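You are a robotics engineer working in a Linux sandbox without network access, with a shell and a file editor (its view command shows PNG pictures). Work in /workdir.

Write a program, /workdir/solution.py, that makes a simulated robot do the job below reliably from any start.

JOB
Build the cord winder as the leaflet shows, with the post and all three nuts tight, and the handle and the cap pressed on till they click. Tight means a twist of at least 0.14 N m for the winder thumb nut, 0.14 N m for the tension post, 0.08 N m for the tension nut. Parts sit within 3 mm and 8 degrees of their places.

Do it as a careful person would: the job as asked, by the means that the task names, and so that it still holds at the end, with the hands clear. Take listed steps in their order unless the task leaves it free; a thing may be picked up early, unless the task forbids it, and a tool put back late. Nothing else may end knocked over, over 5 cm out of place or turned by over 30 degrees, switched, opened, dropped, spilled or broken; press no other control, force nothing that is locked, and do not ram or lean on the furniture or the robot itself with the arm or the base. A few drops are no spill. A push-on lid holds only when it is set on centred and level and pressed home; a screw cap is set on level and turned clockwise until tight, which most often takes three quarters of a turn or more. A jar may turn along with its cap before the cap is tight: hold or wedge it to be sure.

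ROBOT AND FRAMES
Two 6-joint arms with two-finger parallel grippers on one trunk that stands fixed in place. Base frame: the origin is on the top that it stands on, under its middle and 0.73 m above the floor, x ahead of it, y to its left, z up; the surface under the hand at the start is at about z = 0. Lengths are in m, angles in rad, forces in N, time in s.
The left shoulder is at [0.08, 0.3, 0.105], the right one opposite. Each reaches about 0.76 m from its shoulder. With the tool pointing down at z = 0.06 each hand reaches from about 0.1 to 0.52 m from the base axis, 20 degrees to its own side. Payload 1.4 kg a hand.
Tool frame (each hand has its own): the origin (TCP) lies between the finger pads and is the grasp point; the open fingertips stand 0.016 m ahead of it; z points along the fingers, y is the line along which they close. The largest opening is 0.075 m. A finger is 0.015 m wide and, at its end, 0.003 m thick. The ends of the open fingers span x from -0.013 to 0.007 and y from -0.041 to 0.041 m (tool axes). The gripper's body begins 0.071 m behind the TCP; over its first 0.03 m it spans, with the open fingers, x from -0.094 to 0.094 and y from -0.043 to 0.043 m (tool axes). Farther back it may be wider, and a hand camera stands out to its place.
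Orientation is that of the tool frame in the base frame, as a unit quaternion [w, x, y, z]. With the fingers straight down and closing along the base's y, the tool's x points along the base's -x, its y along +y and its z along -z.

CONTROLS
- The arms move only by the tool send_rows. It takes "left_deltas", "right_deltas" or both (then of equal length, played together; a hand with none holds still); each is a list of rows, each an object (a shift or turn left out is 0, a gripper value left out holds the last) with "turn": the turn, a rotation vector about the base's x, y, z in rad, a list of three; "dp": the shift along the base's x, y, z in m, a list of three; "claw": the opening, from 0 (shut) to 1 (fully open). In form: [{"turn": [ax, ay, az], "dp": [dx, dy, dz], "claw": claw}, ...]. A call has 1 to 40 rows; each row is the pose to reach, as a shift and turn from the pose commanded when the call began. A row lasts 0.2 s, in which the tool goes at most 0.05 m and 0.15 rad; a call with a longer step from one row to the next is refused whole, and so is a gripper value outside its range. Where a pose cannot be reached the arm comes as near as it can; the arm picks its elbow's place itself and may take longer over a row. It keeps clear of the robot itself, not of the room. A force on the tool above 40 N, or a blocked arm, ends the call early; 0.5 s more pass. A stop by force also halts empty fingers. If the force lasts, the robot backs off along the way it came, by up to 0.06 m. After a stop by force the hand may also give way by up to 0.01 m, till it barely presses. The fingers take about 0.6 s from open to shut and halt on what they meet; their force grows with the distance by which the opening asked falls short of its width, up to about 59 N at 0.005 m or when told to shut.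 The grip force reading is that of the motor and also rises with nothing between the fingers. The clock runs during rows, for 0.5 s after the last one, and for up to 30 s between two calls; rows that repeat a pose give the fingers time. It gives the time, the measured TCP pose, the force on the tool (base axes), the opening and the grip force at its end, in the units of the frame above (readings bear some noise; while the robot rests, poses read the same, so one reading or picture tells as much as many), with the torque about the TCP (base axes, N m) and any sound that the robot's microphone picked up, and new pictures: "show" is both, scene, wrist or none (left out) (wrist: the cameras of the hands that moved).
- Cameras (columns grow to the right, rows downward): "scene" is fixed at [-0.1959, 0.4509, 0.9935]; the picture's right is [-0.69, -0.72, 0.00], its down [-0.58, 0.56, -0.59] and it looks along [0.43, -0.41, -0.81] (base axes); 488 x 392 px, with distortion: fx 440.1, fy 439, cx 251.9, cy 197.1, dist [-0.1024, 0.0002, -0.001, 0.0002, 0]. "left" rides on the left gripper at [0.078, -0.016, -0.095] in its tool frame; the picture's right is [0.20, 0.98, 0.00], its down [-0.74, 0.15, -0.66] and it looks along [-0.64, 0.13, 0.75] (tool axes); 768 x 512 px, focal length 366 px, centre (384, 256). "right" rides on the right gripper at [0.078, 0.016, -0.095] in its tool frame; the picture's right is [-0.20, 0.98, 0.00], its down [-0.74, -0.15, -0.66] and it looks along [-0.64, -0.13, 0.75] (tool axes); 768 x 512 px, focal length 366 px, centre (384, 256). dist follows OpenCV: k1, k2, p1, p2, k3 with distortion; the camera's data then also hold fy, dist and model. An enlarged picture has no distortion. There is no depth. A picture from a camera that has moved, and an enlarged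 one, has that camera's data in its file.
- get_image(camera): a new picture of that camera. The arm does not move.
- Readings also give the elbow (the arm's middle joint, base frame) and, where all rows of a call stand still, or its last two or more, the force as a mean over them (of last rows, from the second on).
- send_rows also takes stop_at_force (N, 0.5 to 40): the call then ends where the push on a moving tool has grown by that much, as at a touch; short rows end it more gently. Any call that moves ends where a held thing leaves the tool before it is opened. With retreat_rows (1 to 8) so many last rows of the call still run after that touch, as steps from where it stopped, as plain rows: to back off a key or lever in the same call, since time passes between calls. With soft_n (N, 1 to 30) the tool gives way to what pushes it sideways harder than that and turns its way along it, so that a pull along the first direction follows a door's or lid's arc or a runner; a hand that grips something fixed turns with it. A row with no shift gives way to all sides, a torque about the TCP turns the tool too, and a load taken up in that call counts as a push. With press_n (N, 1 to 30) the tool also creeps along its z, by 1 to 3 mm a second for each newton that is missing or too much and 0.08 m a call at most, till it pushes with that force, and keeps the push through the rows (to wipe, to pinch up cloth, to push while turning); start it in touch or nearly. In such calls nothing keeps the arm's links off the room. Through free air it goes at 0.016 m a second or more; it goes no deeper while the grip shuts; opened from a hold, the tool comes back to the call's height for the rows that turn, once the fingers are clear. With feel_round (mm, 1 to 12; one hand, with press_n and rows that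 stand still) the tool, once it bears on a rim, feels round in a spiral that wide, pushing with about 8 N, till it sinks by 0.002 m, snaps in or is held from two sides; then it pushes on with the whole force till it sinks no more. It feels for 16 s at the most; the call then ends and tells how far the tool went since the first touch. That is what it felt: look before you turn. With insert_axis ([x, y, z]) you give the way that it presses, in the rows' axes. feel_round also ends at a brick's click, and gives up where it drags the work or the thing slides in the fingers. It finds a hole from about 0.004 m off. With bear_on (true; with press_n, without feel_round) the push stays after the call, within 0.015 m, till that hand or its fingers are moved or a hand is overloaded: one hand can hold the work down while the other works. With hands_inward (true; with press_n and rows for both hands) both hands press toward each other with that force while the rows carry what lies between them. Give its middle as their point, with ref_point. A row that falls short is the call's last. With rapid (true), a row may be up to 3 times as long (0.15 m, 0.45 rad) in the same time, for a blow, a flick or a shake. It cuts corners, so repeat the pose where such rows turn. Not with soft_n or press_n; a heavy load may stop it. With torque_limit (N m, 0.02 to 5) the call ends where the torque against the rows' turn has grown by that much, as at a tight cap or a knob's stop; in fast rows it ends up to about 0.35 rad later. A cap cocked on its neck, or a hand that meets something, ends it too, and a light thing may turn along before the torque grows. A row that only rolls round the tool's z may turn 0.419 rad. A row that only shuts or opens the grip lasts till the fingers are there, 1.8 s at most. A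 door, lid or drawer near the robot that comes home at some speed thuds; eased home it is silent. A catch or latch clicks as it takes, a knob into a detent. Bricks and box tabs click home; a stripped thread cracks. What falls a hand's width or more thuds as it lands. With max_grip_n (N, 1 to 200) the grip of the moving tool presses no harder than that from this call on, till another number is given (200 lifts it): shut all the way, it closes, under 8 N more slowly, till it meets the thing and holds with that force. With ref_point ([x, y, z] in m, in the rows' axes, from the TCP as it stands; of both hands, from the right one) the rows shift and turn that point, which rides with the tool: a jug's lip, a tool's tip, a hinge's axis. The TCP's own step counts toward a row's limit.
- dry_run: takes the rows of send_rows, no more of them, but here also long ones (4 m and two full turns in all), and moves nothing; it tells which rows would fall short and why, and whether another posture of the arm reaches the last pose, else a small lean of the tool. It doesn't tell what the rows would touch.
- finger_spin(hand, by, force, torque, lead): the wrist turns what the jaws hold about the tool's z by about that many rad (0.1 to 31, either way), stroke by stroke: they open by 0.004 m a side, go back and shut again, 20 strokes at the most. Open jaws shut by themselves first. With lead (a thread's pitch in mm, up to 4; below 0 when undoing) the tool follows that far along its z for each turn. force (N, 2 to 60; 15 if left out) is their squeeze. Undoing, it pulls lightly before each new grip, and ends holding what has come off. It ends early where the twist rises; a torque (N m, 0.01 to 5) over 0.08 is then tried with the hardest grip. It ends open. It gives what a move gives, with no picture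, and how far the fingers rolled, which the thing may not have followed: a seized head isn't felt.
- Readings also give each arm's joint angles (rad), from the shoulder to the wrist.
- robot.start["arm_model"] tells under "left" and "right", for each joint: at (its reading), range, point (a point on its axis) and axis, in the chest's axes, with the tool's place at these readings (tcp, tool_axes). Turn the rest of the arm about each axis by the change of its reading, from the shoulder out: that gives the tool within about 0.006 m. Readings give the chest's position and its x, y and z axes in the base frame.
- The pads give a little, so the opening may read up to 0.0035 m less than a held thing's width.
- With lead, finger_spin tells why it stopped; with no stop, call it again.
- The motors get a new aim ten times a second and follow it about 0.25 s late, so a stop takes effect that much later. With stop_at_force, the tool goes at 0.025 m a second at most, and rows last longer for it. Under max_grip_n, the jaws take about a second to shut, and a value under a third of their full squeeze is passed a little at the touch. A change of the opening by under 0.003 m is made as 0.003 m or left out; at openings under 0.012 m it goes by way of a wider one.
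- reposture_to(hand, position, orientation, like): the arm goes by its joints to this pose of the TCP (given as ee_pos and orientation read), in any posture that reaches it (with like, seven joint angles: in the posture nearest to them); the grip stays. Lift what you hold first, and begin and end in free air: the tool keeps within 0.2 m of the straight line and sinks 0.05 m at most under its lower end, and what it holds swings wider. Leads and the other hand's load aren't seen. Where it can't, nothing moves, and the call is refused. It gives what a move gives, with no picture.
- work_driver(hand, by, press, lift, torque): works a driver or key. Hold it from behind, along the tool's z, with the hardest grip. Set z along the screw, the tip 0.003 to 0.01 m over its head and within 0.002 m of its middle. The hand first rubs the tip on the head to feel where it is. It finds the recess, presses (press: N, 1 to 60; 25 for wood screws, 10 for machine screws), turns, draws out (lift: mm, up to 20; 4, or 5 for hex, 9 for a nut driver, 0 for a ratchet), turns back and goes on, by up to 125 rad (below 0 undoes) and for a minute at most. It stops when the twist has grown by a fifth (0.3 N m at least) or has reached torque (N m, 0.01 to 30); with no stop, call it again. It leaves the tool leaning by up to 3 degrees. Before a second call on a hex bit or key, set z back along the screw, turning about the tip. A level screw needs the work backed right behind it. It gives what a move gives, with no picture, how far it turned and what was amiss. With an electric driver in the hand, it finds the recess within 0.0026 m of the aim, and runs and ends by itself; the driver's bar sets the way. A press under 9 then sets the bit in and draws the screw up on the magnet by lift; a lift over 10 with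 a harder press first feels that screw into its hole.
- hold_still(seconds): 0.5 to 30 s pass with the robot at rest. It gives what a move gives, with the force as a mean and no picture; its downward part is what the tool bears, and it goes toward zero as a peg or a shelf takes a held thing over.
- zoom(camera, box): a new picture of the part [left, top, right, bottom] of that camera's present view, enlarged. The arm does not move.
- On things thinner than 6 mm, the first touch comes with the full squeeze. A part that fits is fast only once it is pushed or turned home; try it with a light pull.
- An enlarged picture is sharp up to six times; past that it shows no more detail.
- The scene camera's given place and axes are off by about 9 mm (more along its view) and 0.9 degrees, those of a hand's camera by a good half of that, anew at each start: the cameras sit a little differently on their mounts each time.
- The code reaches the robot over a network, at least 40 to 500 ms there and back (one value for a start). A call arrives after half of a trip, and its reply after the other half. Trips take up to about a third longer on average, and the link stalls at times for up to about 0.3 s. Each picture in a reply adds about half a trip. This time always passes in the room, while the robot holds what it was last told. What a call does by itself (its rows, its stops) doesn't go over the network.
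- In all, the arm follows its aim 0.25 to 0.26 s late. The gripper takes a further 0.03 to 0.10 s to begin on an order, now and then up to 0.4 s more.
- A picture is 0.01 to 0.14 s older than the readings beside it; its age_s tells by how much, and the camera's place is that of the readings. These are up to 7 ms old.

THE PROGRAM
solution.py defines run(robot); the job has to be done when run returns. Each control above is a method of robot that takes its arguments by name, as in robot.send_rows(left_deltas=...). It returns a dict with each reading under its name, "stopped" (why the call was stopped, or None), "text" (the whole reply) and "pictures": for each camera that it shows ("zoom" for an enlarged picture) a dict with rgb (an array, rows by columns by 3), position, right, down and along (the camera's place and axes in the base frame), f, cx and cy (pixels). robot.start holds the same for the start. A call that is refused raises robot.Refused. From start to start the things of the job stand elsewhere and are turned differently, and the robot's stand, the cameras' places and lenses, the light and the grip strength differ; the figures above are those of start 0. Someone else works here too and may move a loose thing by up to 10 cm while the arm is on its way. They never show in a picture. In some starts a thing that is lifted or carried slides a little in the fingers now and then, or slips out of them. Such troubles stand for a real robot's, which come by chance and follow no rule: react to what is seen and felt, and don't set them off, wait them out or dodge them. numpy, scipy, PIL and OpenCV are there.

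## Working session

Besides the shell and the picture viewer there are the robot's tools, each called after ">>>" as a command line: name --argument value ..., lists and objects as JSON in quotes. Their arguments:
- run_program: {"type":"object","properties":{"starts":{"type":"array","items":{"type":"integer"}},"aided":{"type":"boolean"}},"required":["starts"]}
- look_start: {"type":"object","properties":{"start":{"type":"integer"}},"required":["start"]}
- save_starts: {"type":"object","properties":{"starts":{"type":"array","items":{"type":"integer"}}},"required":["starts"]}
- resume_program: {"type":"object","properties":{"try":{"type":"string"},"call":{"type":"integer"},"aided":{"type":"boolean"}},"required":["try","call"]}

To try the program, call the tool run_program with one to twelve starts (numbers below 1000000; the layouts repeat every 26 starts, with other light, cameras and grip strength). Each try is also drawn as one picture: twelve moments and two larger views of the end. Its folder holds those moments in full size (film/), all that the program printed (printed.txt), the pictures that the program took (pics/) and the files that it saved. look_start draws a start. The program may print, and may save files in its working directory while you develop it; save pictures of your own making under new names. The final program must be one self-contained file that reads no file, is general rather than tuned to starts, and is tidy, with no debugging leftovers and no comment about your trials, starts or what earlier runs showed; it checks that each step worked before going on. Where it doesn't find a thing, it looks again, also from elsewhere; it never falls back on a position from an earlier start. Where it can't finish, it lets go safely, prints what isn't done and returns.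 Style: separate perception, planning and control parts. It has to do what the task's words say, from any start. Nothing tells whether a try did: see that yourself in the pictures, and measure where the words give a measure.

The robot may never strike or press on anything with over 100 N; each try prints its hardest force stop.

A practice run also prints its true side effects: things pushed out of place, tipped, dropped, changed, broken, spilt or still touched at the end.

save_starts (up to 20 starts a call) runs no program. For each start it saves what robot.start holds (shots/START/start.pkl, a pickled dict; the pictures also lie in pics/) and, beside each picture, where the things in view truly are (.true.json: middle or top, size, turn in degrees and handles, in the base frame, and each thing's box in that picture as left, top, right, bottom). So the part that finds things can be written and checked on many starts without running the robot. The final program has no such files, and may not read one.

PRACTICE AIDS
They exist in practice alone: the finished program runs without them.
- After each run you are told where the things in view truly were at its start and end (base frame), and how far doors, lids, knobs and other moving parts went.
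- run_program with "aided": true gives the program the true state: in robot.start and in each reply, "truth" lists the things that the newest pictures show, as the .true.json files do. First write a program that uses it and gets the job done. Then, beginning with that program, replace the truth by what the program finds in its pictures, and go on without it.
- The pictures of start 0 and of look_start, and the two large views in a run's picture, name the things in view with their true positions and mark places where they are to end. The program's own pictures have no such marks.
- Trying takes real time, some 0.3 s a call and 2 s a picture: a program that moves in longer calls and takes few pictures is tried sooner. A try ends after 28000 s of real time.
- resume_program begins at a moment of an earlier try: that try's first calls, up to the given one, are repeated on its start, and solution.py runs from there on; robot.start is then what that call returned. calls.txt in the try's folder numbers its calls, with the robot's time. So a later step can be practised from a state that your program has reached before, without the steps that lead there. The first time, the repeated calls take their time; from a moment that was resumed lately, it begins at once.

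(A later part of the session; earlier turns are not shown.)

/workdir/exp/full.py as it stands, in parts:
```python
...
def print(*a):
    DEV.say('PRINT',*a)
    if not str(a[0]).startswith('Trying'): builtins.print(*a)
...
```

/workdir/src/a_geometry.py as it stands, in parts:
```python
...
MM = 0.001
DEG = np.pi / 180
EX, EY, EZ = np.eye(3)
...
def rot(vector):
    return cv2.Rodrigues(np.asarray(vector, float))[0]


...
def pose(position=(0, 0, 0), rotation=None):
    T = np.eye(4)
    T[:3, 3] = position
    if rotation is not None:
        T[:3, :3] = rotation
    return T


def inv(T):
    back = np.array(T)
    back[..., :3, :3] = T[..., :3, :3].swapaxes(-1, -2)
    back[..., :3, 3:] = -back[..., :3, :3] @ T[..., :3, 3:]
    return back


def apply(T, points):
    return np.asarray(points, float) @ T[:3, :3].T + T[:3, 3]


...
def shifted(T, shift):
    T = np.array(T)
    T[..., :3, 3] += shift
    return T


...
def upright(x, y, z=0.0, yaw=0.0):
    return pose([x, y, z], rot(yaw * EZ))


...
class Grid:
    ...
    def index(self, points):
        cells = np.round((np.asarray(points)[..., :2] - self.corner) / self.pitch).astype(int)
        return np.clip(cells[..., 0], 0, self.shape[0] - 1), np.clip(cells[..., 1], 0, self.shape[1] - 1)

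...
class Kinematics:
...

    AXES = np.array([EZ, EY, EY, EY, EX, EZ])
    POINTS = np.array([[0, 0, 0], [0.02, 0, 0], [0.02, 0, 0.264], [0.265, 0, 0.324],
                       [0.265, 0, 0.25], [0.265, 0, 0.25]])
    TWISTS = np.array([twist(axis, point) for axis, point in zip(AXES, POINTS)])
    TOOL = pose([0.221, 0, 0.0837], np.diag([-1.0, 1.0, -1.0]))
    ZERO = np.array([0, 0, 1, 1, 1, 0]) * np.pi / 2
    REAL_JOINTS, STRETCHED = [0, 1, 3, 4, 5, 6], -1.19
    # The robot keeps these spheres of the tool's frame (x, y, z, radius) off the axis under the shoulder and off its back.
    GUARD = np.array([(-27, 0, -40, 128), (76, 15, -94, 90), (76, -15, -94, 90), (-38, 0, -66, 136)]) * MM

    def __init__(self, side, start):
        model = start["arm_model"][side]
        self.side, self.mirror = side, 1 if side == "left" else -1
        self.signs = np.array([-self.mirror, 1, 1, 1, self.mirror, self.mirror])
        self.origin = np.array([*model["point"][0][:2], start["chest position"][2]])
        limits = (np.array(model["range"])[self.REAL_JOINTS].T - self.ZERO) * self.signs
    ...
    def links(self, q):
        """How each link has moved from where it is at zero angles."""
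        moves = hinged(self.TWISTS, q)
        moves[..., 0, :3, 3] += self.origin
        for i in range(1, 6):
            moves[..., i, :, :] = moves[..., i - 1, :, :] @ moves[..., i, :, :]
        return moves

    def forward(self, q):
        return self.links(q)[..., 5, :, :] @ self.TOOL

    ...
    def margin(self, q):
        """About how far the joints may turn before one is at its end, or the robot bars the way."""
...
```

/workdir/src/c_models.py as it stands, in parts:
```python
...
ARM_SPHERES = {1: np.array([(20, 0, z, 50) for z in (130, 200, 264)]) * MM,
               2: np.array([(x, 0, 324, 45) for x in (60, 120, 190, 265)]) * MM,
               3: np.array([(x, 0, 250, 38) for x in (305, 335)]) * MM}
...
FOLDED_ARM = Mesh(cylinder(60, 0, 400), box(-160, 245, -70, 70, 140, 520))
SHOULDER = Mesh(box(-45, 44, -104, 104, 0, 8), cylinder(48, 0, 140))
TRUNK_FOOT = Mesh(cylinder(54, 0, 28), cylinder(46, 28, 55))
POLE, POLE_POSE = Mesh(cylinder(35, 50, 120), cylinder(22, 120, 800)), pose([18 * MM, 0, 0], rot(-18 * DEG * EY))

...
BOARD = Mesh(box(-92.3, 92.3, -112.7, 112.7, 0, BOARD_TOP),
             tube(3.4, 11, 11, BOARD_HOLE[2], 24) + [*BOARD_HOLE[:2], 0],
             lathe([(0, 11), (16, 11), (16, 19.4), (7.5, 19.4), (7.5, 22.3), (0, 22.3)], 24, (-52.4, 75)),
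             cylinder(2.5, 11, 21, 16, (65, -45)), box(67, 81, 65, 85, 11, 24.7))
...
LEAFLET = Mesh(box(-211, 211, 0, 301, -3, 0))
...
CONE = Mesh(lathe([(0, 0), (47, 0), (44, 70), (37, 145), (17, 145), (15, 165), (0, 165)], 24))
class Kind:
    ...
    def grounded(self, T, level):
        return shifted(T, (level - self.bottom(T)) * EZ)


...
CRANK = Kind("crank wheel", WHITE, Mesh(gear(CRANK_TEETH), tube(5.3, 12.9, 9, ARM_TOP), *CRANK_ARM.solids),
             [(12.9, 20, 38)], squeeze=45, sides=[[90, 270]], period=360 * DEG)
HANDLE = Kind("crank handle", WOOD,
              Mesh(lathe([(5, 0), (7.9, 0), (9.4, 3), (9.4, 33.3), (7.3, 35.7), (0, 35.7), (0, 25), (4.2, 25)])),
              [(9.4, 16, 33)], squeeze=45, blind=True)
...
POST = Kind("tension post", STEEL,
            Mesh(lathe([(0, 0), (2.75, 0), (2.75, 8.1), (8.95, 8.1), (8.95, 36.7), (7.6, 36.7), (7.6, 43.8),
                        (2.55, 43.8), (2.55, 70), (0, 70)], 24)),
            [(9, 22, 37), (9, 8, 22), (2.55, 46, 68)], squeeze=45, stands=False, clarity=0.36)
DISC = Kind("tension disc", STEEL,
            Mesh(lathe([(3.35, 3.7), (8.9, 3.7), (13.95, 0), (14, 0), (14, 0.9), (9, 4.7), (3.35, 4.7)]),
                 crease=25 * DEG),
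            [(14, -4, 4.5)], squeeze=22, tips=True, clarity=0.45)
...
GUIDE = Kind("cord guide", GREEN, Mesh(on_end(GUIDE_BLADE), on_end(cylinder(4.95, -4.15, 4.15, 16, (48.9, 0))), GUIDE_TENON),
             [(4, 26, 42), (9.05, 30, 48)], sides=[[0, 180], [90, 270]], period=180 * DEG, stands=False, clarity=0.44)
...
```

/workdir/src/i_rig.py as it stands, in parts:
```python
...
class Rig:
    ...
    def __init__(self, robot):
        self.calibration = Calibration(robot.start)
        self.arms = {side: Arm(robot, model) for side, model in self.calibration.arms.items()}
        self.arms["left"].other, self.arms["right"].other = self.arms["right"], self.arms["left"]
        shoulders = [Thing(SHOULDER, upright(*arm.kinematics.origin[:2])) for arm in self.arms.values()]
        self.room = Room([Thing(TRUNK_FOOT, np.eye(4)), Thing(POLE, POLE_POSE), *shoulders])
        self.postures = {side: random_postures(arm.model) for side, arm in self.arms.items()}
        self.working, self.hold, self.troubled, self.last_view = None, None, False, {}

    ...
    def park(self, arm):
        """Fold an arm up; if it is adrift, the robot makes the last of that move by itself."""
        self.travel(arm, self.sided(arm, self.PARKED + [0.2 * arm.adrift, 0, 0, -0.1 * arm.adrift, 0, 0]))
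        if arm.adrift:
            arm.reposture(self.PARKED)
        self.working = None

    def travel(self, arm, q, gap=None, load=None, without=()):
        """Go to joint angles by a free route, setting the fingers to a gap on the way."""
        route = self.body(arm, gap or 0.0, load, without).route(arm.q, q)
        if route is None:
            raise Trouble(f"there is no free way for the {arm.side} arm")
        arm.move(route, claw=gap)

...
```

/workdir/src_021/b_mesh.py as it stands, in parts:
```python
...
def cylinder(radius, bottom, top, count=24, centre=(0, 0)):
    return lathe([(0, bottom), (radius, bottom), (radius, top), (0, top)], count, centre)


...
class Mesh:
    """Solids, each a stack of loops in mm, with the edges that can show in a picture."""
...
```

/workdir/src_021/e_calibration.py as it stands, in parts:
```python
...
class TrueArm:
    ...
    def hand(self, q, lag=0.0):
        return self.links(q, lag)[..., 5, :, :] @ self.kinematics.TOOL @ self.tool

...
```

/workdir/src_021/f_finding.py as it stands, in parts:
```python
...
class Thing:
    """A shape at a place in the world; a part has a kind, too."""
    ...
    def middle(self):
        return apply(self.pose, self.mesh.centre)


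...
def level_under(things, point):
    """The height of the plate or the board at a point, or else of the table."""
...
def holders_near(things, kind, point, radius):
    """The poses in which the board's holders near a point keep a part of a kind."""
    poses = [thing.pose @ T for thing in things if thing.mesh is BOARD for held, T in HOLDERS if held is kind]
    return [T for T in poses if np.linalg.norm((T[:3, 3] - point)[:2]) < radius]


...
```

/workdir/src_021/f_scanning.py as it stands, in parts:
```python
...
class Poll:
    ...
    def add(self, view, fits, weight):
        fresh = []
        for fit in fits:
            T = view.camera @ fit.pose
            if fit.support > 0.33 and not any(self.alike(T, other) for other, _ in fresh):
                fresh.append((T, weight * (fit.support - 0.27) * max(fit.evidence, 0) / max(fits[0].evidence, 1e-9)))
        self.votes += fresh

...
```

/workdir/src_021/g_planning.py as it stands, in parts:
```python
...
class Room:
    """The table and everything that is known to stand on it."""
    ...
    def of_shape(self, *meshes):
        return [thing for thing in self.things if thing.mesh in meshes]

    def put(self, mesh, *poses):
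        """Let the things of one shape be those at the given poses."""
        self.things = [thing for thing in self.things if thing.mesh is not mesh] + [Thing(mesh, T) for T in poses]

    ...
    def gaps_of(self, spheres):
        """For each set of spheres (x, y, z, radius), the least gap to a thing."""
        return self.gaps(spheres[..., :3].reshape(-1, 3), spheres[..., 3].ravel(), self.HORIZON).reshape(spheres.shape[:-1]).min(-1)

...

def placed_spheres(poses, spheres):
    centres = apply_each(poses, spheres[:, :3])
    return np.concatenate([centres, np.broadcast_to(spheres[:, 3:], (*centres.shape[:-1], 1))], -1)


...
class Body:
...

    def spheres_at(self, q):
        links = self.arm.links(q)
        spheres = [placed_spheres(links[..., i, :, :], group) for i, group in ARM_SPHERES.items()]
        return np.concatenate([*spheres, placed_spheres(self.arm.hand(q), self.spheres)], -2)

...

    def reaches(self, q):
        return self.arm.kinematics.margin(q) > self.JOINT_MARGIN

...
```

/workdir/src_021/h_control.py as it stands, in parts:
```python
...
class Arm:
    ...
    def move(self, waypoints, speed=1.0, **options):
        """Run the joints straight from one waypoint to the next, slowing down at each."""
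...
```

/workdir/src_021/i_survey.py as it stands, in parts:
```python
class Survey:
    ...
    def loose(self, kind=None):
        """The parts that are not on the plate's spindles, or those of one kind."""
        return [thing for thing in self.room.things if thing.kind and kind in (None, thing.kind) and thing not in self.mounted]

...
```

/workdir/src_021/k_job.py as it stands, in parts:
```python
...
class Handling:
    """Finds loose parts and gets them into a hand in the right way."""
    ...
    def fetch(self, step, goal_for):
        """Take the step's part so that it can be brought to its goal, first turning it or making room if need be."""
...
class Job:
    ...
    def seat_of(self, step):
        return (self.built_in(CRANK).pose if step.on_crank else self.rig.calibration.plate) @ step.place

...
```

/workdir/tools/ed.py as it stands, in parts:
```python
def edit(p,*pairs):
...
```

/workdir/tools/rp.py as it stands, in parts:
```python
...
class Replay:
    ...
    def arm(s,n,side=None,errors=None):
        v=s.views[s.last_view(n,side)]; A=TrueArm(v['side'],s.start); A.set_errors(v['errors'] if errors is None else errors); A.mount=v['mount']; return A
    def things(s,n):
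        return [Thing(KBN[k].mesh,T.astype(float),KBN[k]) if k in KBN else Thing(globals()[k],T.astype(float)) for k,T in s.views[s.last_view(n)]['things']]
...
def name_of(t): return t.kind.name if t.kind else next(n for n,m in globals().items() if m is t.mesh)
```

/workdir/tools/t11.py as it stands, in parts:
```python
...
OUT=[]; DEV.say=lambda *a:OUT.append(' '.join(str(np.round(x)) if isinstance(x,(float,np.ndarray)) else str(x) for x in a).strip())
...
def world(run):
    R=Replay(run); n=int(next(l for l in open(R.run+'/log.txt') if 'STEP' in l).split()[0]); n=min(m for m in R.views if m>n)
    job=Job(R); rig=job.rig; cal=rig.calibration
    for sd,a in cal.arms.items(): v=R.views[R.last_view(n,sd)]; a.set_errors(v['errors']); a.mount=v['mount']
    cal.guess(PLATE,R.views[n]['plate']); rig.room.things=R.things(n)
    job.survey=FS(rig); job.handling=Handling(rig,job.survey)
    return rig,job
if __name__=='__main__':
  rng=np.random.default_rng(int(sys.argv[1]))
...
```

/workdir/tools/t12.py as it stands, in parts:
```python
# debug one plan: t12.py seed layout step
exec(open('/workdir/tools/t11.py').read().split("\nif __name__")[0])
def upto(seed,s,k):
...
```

```bash
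cd /workdir && sed -n 7,62p src/e_calibration.py; sed -n 80,92p src/f_scanning.py; sed -n 88,135p src/i_survey.py; grep -n -A22 "^def ground_of\|^class Thing" src/*.py | cut -d- -f3- | cut -c1-170
```

```text
class TrueArm:
    """The true hand and camera of one arm for given readings.

    Its errors: six joint offsets, six amounts of play, four of sag, a step of the base and a step of the hand."""

    PLAY = np.array([3.3, 1.2, 1.2, 1.2, 1.2, 1.2]) * 1e-3
    SPREAD = np.r_[[1.8 * DEG] * 6, [1.2e-3] * 6, [0.5 * DEG] * 4,
                   [3 * MM] * 3, [0.7 * DEG] * 3, [2.5 * MM] * 3, [0.8 * DEG] * 3]

    def __init__(self, side, start):
        self.side, self.kinematics = side, Kinematics(side, start)
        read_hand = self.kinematics.forward(self.kinematics.from_reply(start))
        self.mount = self.read_mount = inv(read_hand) @ Picture(start["pictures"][side]).read_pose
        self.set_errors(np.zeros(len(self.SPREAD)))

    def set_errors(self, errors):
        self.errors = errors  #DEV
        self.offsets, self.play, self.sag = errors[:6], self.PLAY + errors[6:12], errors[12:16]
        self.base = shifted(turned(np.eye(4), errors[19:22], self.kinematics.origin), errors[16:19])
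        self.tool = nudged(np.eye(4), errors[22:])

    @staticmethod
    def loads(q):
        """Rough shares of the arm's weight on the shoulder, elbow, pitch and swing joints."""
        fore = q[..., 1] + q[..., 2]
        return np.stack([np.sin(q[..., 1]) + np.cos(fore) - 1, np.cos(fore) - 1,
                         np.sin(fore + q[..., 3]), np.sin(q[..., 4])], -1)

    def bend(self, q, lag=0.0):
        """True less read joint angles; lag tells, from -1 to 1, at which end of its play each joint is."""
        bend = np.zeros(q.shape) + self.offsets + self.play * lag
        bend[..., 1:5] += self.sag * self.loads(q)
        return bend

    def links(self, q, lag=0.0):
        return self.base @ self.kinematics.links(q + self.bend(q, lag))

    def hand(self, q, lag=0.0):
        return self.links(q, lag)[..., 5, :, :] @ self.kinematics.TOOL @ self.tool

    def camera(self, q, lag=0.0):
        return self.hand(q, lag) @ self.mount

    def solve(self, T):
        """The readings at which the hand truly has the poses T."""
        q = self.kinematics.inverse(inv(self.base) @ T @ inv(self.tool))
        return q - self.bend(q - self.offsets)

    def sensitivity(self, q, lag, point):
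        """The step of a point that rides with the hand for a change of each error; the first six are the joints'."""
        joints = self.kinematics.jacobian(q + self.bend(q, lag), apply(inv(self.base), point))
        joints = np.kron(np.eye(2), self.base[:3, :3]) @ joints
        hand = self.hand(q, lag)
        return np.hstack([joints, joints * lag, joints[:, 1:5] * self.loads(q), carry(point - self.kinematics.origin),
                          carry(point - hand[:3, 3]) @ np.kron(np.eye(2), hand[:3, :3])])

        away = hues - np.clip(hues @ hue / (hue @ hue), 0, 1)[..., None] * hue
        return even_ground(self.tones, inside, tone, 0.1) & ~self.sharp | rest & (np.hypot(away[..., 0], away[..., 1]) < 0.13)

    def hidden(self, things):
        """What the hand, its arm and the tall fixtures hide."""
        mask = self.outline(UPPER_ARM, self.view.arm.links(self.view.q)[1])
        for thing in things:
            if thing.mesh in (SHOULDER, POLE, LEAFLET, CONE, FOLDED_ARM):
                mask |= self.outline(thing.mesh, thing.pose)
        return grown(mask, 6) | self.hand

    def explain(self, part):
        """Strike a part off what is strange."""
        DEV.say('  riddle', point * 1e3, [k.name.split()[-1] for k in wanted], int(blob.sum() / (scan.scale(point) * MM) ** 2))  #DEV
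        self.riddles.append((point, set(wanted), direction))
        return None

    def is_new(self, part):
        """Whether a part is neither known already nor stuck in something else."""
        others = Room(thing for thing in self.room.things if thing.kind or thing.mesh in (POLE, SHOULDER))
        known = any(np.linalg.norm(other.middle - part.middle) < 0.9 * part.mesh.size for other in self.loose(part.kind))
        return not known and not others.fills(part)

    def admit(self, part):
        """Take in a part that has been found; smaller ones that would be stuck in it were mistaken."""
        for other in self.loose():
            if other.mesh.size < part.mesh.size and Room([part]).fills(other):
                self.forget(other)
        self.room.things.append(part)

    def may_hold_part(self, points):
        """Which of the points lie on the open table and within reach."""
        reach = np.min([np.linalg.norm(points - arm.kinematics.origin, axis=1) for arm in self.rig.arms.values()], 0)
        tall = Room(self.room.of_shape(SHOULDER, POLE, LEAFLET, BEHIND_LEAFLET))
        return (reach < 0.8) & (tall.gaps(points, 0.0, MM) > 0) & grown(self.tabletop, 20)[SEARCH_GRID.index(points)]

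    def outlooks(self, arm):
        """High postures over the table, and how well each of them shows each of the survey's points."""
        q = self.rig.postures[arm.side][:3000]
        hands = arm.model.hand(q)[:, :3, 3]
        q = q[self.tabletop[SEARCH_GRID.index(hands)] & (hands[:, 2] > 0.11)]
        shown = [np.clip(sharpness(self.rig.last_view[arm.side], batch, self.POINTS) * 4 - 2.7, 0, 1).astype(np.float16)
                 for batch in np.array_split(q, 30)]
        return q, np.vstack(shown)

    def interest(self, near):
        """How likely a missing part is at each of the survey's points."""
        cells = SEARCH_GRID.index(self.POINTS)
        likely = np.where(self.tabletop[cells], np.where(grown(self.bare, -1)[cells], 0.15, 1.0), 0.3)
        if near is not None:
            likely = 0.01 * likely + 2 * np.exp(-(np.linalg.norm((self.POINTS - near)[:, :2], axis=1) / 0.11) ** 2)
        return self.may_hold_part(self.POINTS) * likely

    def look_about(self, outlooks, interest):
        """Take the view that shows most of what is of interest, and lose interest in what it showed."""
        gains = {arm: shown.astype(np.float32) @ interest * (1.3 if arm is self.rig.working else 1) for arm, (_, shown) in outlooks.items()}
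        for arm in sorted(gains, key=lambda arm: -gains[arm].max(initial=0)):
            q, shown = outlooks[arm]
            route = first_reachable(self.rig.body(arm, Rig.NARROW), arm.q, q[np.argsort(-gains[arm])[:400]])
            if route:
                self.rig.use(arm)
src/f_finding.py:10:class Thing:
    """A shape at a place in the world; a part has a kind, too."""

    def __init__(self, mesh, T, kind=None):
        self.mesh, self.pose, self.kind = mesh, T, kind

    @property
    def middle(self):
        return apply(self.pose, self.mesh.centre)


def hiding(view, things, point, radius):
    """The hand and the things that may hide something within a radius of a point, with their poses in the camera's axes."""
    eye, back = view.camera[:3, 3], inv(view.camera)
    sight = np.linspace(point, eye, 24)
    real = [thing for thing in things if thing.mesh not in (LOW_THINGS, TALL_THINGS)]
    near = [thing for thing in real if thing.mesh.distance(apply(inv(thing.pose), sight)).min() < radius + 8 * MM]
    return view.hand_parts + [(thing.mesh, back @ thing.pose) for thing in near]


def tone_slopes(view, weights, z):
    """Seen from above, which way a mix of the tones rises at each cell, with a length of at most one."""
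    clear = ~view.hand_mask(view.picture, 8)

src/f_finding.py:195:def ground_of(part, things):
    """The height of what a part lies on; under a disc on its peg that is the board."""
    bottom = part.kind.bottom(part.pose)
    return max(min(level_under(things, part.middle), bottom), bottom - 10 * MM, 0.0)


def holders_near(things, kind, point, radius):
    """The poses in which the board's holders near a point keep a part of a kind."""
    poses = [thing.pose @ T for thing in things if thing.mesh is BOARD for held, T in HOLDERS if held is kind]
    return [T for T in poses if np.linalg.norm((T[:3, 3] - point)[:2]) < radius]


def along_sight(view, T, point, rise):
    """T moved along the line of sight through a point till it lies higher by rise."""
    sight = point - view.camera[:3, 3]
    return shifted(T, sight * rise / min(sight[2], -0.02))


def resting_guesses(view, kind, point, things):
    """For each way to rest, the poses that a part could have with its middle on the line of sight through a point."""
    for rest in kind.rests:
        T = shifted(rest, point - apply(rest, kind.mesh.centre))
        raised = along_sight(view, T, point, BOARD_TOP * MM - kind.bottom(T))
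```

```bash
cd /workdir && cat > /tmp/e.py <<'E'
exec(open('/workdir/tools/ed.py').read())
edit('c_models.py',("POLE, POLE_POSE = Mesh(cylinder(35, 50, 120), cylinder(22, 120, 800)), pose([18 * MM, 0, 0], rot(-18 * DEG * EY))",
"POLE = Mesh(cylinder(35, 50, 120), *[cylinder(22, z, z + 80, 12) for z in range(120, 600, 80)])"))
edit('i_rig.py',("[Thing(TRUNK_FOOT, np.eye(4)), Thing(POLE, POLE_POSE), *shoulders]","TRUNK.things + shoulders"),
('''        """Fold an arm up; if it is adrift, the robot makes the last of that move by itself."""
''','''        """Fold an arm up, before it swings if the room is still unknown; if it is adrift, the robot ends that move."""
        if not self.room.of_shape(LEAFLET):
            self.travel(arm, np.r_[arm.q[0], self.PARKED[1:]])
'''))
edit('f_scanning.py',("(SHOULDER, POLE, LEAFLET, CONE, FOLDED_ARM)","(SHOULDER, TRUNK_FOOT, POLE, LEAFLET, CONE, FOLDED_ARM)"))
edit('i_survey.py',("thing.mesh in (POLE, SHOULDER)","thing.mesh in (TRUNK_FOOT, SHOULDER)"),("of_shape(SHOULDER, POLE, LEAFLET","of_shape(SHOULDER, TRUNK_FOOT, LEAFLET"))
edit('a_geometry.py',(" off the axis under the shoulder and off its back."," off the axis under the shoulder."))
edit('g_planning.py',('''def placed_spheres(poses, spheres):''','''TRUNK = Room([Thing(TRUNK_FOOT, np.eye(4)), Thing(POLE, pose(18 * MM * EX, rot(-18 * DEG * EY)))])


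def placed_spheres(poses, spheres):'''),
(("    def spheres_at(self, q):","    def reaches(self, q):"),'''    def spheres_at(self, links, hand):
        spheres = [placed_spheres(links[..., i, :, :], group) for i, group in ARM_SPHERES.items()]
        return np.concatenate([*spheres, placed_spheres(hand, self.spheres)], -2)

    def gaps(self, q):
        """The gap to things and the height over the table. The robot also keeps the arm, as it reads it, off its trunk."""
        spheres, kinematics = self.spheres_at(self.arm.links(q), self.arm.hand(q)), self.arm.kinematics
        gaps = self.room.gaps_of(spheres)
        if np.any(np.abs(q[..., 0]) > 1.1):
            read = self.spheres_at(kinematics.links(q), kinematics.forward(q))
            gaps = np.minimum(gaps, np.where((off := TRUNK.gaps_of(read)) < Room.HORIZON, off - 7 * MM, off))
        return gaps, (spheres[..., 2] - spheres[..., 3]).min(-1)

    def clearance(self, q):
        return np.minimum(*self.gaps(q))

    def leeways(self, q):
        """The gap to things, the height over the table and the distance from the arm's own limits."""
        return np.stack([*self.gaps(q), self.arm.kinematics.margin(q) / 4], -1)

'''))
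E
python /tmp/e.py; grep -n "spheres_at" src/*.py; grep -n -A10 "def outline" src/f_scanning.py
cat > tools/bench.py <<'E'
# planner bench: single parts at random places in real layouts.  usage: bench.py seed0 seed1 [v]  |  bench.py -l seed...
import sys,os
main=__name__; __name__='x'
exec(open('/workdir/tools/t11.py').read())
RUNS=[r[5:] for r in sorted(glob.glob('runs/022*'))+sorted(glob.glob('runs/020*'))+['runs/018_start63'] if r[-2:] not in('39','50')]
W={}
def snap(rig,job):
    for p in job.survey.loose():
        if p.kind in(DISC,GUIDE):
            h=holders_near(rig.room.things,p.kind,p.middle,45*MM if p.kind is GUIDE else 25*MM)
            if h: p.pose=h[0]
def cached(run):
    if run not in W:
        rig,job=world(run); snap(rig,job); W[run]=rig,job,[(t,t.pose) for t in rig.room.things]
    rig,job,th=W[run]; rig.room.things=[Thing(t.mesh,T,t.kind) for t,T in th]; rig.hold=None
    job.placed={}; job.survey.mounted=set(); job.handling=Handling(rig,job.survey)
    G=np.stack([SEARCH_GRID.x,SEARCH_GRID.y,0*SEARCH_GRID.x],-1); u=apply(inv(rig.calibration.plate),G)
    job.survey.tabletop=(np.abs(u[...,0]+0.02)<0.6)&(u[...,1]>-0.39)&(u[...,1]<0.4)
    return rig,job
def case(seed):
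    rng=np.random.default_rng(seed); run=RUNS[rng.integers(len(RUNS))]; rig,job=cached(run); P=rig.calibration.plate
    st=STEPS[rng.integers(len(STEPS))]; kind=st.kind
    for s in STEPS[:STEPS.index(st)]:
        part=next(iter(job.survey.loose(s.kind)),None)
        if part is None: part=Thing(s.kind.mesh,np.eye(4),s.kind); rig.room.things.append(part)
        part.pose=job.seat_of(s)@upright(0,0,0,np.pi*(s.kind is CRANK)); job.placed[s]=part; job.survey.mounted.add(part)
    for p in job.survey.loose():
        u=apply(inv(P),p.middle)
        if -0.17<u[0]<0.14 and abs(u[1])<0.06: rig.room.things.remove(p)
    if kind in(DISC,GUIDE):
        old=rig.room.of_shape(BOARD)[0].pose; new=P@upright(rng.uniform(.25,.33),rng.uniform(-.12,.045) if rng.random()<0.5 else rng.uniform(0,.045),0,rng.uniform(-15,25)*DEG)
        rig.room.put(BOARD,new); B=Room(rig.room.of_shape(BOARD))
        for p in job.survey.loose():
            if p.kind in(DISC,GUIDE): p.pose=new@inv(old)@p.pose
            elif B.gaps(p.middle[None],0.012,0.03)[0]<0: rig.room.things.remove(p)
        if not job.survey.loose(kind): return None
        return rig,job,st,job.survey.loose(kind)[0],run
    for p in job.survey.loose(kind): rig.room.things.remove(p)
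    rest=max(kind.rests,key=lambda r:-abs(r[2,2])) if kind in(HANDLE,POST) else kind.rests[0]
    for _ in range(500):
        u=rng.uniform(-0.49,0.1) if STEPS.index(st)<5 else rng.uniform(-0.1,0.48)
        T=P@upright(u,rng.uniform(-0.26,0.24),0,rng.uniform(0,6.3))@shifted(rest,-apply(rest,kind.mesh.centre)*[1,1,0]); m=apply(T,kind.mesh.centre)
        T=kind.grounded(T,level_under(rig.room.things,m)); uu=apply(inv(P),m)
        r=min(np.linalg.norm((m-a.kinematics.origin)[:2]) for a in rig.arms.values())
        if 0.11<r<0.73 and not(-0.17<uu[0]<0.14 and abs(uu[1])<0.05) and rig.room.gaps(apply(T,kind.skin[:,:3])+[0,0,1e-4],0.,0.03).min()>0: break
    part=Thing(kind.mesh,T,kind); rig.room.things.append(part)
    return rig,job,st,part,run
def attempt(rig,job,st):
    OUT.clear()
    for _ in range(2):
        try: job.handling.fetch(st,functools.partial(job.goal_of,st)); return True
        except Trouble as e:
            OUT.append('FAIL '+str(e)[-12:])
            if 'lies' in str(e): break
    return False
def where(rig,part):
    m=part.middle; r=min(np.linalg.norm((m-a.kinematics.origin)[:2]) for a in rig.arms.values()); sk=apply(part.pose,part.kind.skin[:,:3])
    near=sorted((Room([t]).gaps(sk,0.,0.06).min(),name_of(t)) for t in rig.room.things if t is not part)
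    return '%s r %.0f near %s'%(np.round(m*1e3).astype(int),r*1e3,','.join('%s:%.0f'%(n.split()[-1],g*1e3) for g,n in near[:3] if g<0.05))
def short(): return ' | '.join(OUT).replace('plan ','').replace("'",'').replace('right','R').replace('left','L').replace('layover','lay').replace('inf None | ','').replace('   0.]',']').replace('.0 ',' ')
if main=='__main__':
    seeds=[int(s) for s in sys.argv[2:]] if sys.argv[1]=='-l' else range(int(sys.argv[1]),int(sys.argv[2])); n=bad=0
    for seed in seeds:
        c=case(seed)
        if not c: continue
        rig,job,st,part,run=c; w=where(rig,part); t0=time.time(); ok=attempt(rig,job,st); n+=1; bad+=not ok
        if not ok or sys.argv[1]=='-l' or any('inf' in o for o in OUT): builtins.print('ok  ' if ok else 'FAIL',seed,run[-2:],part.kind.name,w,'%.0fs'%(time.time()-t0),short()[:200],flush=True)
    builtins.print('done',n,'failed',bad)
E
(timeout 550 python tools/bench.py 0 400 > /tmp/o1.txt 2>&1 & timeout 550 python tools/bench.py 400 800 > /tmp/o2.txt 2>&1; wait); cat /tmp/o1.txt /tmp/o2.txt | grep -v "^ok" | cut -c1-150; tail -qn1 /tmp/o1.txt /tmp/o2.txt | cut -c1-50; cat /tmp/o1.txt /tmp/o2.txt | grep -c "^ok"
```

```text
src/g_planning.py:80:    def spheres_at(self, links, hand):
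src/g_planning.py:86:        spheres, kinematics = self.spheres_at(self.arm.links(q), self.arm.hand(q)), self.arm.kinematics
src/g_planning.py:89:            read = self.spheres_at(kinematics.links(q), kinematics.forward(q))
54:    def outline(self, mesh, T):
55-        return self.view.picture.paint(np.zeros(self.hand.shape, np.uint8), mesh, inv(self.view.camera) @ T) > 0
56-
57-    def coloured(self, kind):
58-        """Where the picture has the colour of a kind of part."""
59-        if kind.tone.tobytes() not in self.colours:
60-            hues, hue = self.tones[..., 1:], kind.tone[1:]
61-            away = hues - np.clip(hues @ hue / (hue @ hue), 1, 1.3)[..., None] * hue
62-            alike = np.hypot(away[..., 0], away[..., 1]) < 0.09 + 0.3 * np.linalg.norm(hue)
63-            self.colours[kind.tone.tobytes()] = alike & (np.abs(self.tones[..., 0] - kind.tone[0]) < 0.6) & ~self.table
64-        return self.colours[kind.tone.tobytes()]
FAIL 21 46 tension disc [ 269 -436   20] r 249 near BOARD:5 5s FAIL n as it lies
FAIL 42 42 tension disc [ 526 -253   20] r 469 near BOARD:5 3s FAIL n as it lies
FAIL 110 81 cord guide [ 689 -442   41] r 645 near BOARD:-4 0s FAIL n as it lies
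FAIL 124 88 tension disc [ 514 -313   20] r 454 near BOARD:5 3s FAIL n as it lies
FAIL 129 80 drive flange [ 701 -143    6] r 660 near BEHIND_LEAFLET:3,LEAFLET:11,post:33 17s FAIL n as it lies
FAIL 144 47 tension disc [ 407 -352   20] r 351 near BOARD:5 3s FAIL n as it lies
FAIL 146 88 tension disc [ 423 -369   20] r 369 near BOARD:5 4s FAIL n as it lies
FAIL 149 47 idler gear [28 27 10] r 275 near POLE:31 311s FAIL n as it lies
FAIL 153 84 cord guide [ 688 -296   41] r 628 near BOARD:-4 0s FAIL n as it lies
FAIL 158 49 tension nut [ 753 -184    7] r 703 near CONE:30,CONE:31,CONE:44 15s FAIL n as it lies
FAIL 159 88 tension disc [ 429 -390   20] r 380 near BOARD:5 4s FAIL n as it lies
FAIL 163 78 tension disc [ 278 -325   20] r 220 near BOARD:5 5s FAIL n as it lies
FAIL 174 48 cord guide [ 691 -412   41] r 641 near BOARD:-4 0s FAIL n as it lies
FAIL 178 80 tension disc [ 484 -264   20] r 425 near BOARD:5 3s FAIL n as it lies
Traceback (most recent call last):
  File "/workdir/tools/bench.py", line 66, in <module>
    rig,job,st,part,run=c; w=where(rig,part); t0=time.time(); ok=attempt(rig,job,st); n+=1; bad+=not ok
                                                                 ~~~~~~~^^^^^^^^^^^^
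  File "/workdir/tools/bench.py", line 51, in attempt
    try: job.handling.fetch(st,functools.partial(job.goal_of,st)); return True
         ~~~~~~~~~~~~~~~~~~^^^^^^^^^^^^^^^^^^^^^^^^^^^^^^^^^^^^^^
  File "/workdir/src/k_job.py", line 101, in fetch
    part = self.find(step.kind, step.place[2, 2])
  File "/workdir/src/k_job.py", line 85, in find
    self.survey.question(part)
    ~~~~~~~~~~~~~~~~~~~~^^^^^^
  File "/workdir/src/i_survey.py", line 185, in question
    self.search([part.kind], views=14)
    ~~~~~~~~~~~^^^^^^^^^^^^^^^^^^^^^^^
TypeError: FS.search() got an unexpected keyword argument 'views'
FAIL 178 80 tension disc [ 484 -264   20] r 425 ne
TypeError: FS.search() got an unexpected keyword a
4
```

```bash
cd /workdir && ls && wc -l src/*.py && cat solution.py | head -30 && ls runs | tail -30
```

```text
exp
final_021.py
pics
runs
shots
solution.py
src
src_021
start0
tools
v
   260 src/a_geometry.py
   193 src/b_mesh.py
   206 src/c_models.py
   214 src/d_picture.py
   206 src/e_calibration.py
   363 src/f_finding.py
   211 src/f_scanning.py
   524 src/g_planning.py
   231 src/h_control.py
   174 src/i_rig.py
   218 src/i_survey.py
   301 src/j_skills.py
   406 src/k_job.py
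  3507 total
import sys; sys.path.insert(0,'/workdir/tools')
import dev; dev.one_thread(); dev.load_src(globals())
import pickle,re,time
class _D:
    def __getattr__(s,k): return lambda *a,**kw:None
DEV=_D()
def run(robot):
    rig=Rig(robot); out=[]
    rng=np.random.default_rng(int(abs(robot.start['left_ee_pos'][0])*1e6+abs(robot.start['right_ee_pos'][2])*1e4))
    for arm in rig.arms.values(): arm.reposture(Rig.PARKED)
    for gap in (0.0,0.032,0.07):
      for arm in rig.arms.values(): arm.set_gap(gap)
      t0=time.time()
      while time.time()-t0<190:
        arm=rig.arms[['left','right'][rng.integers(2)]]; K=arm.kinematics; B=rig.body(arm)
        q=rng.uniform([1.0,-0.6,-0.9,-1.5,-0.9,-2],[2.2,1.0,1.3,-0.06,0.9,2]); q=Rig.sided(arm,q); T=K.forward(q)
        if T[2,2]>-0.52: continue
        a=rng.uniform(0,np.pi)*np.sign(K.origin[1]); z=rng.uniform(0.016,0.05) if rng.random()<0.75 else rng.uniform(0.05,0.25)
        T[:3,3]=[0,0,z]; ds=np.arange(0.26,0.02,-0.0015)
        line=K.inverse(np.array([shifted(T,d*heading(a)) for d in ds])); ok=K.margin(line)>0.03
        if ok.sum()<40: continue
        g=np.where(ok,B.room.gaps_of(B.spheres_at(np.nan_to_num(line))),1); k=int(np.argmax(g<0))
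        if k<20 or k+10>len(ds) or not ok[k-20:k+10].all(): continue
        route=B.route(arm.q,line[k-20],False)
        if not route: continue
        pts=[arm.q,*route]; way=np.vstack([np.linspace(a,b,int(np.abs(a-b).max()/0.45)+2)[1:] for a,b in zip(pts,pts[1:])])
        if len(way)>11: continue
        qs=np.vstack([way,line[k-19:k+10]]); steps=[difference(T,arm.sent) for T in K.forward(qs)]
        try: r=robot.dry_run(**{arm.side+'_deltas':[{'dp':s[:3].tolist(),'turn':s[3:].tolist()} for s in steps]})['text']
        except robot.Refused as e: r='REFUSED '+str(e)
020_start86
020_start87
020_start88
020_start90
021_start13
021_start14
021_start15
021_start16
021_start17
021_start18
021_start19
021_start20
021_start21
021_start22
021_start23
021_start24
022_start39
022_start40
022_start41
022_start42
022_start43
022_start44
022_start45
022_start46
022_start47
022_start48
022_start49
022_start50
023_start0
023_start8
```

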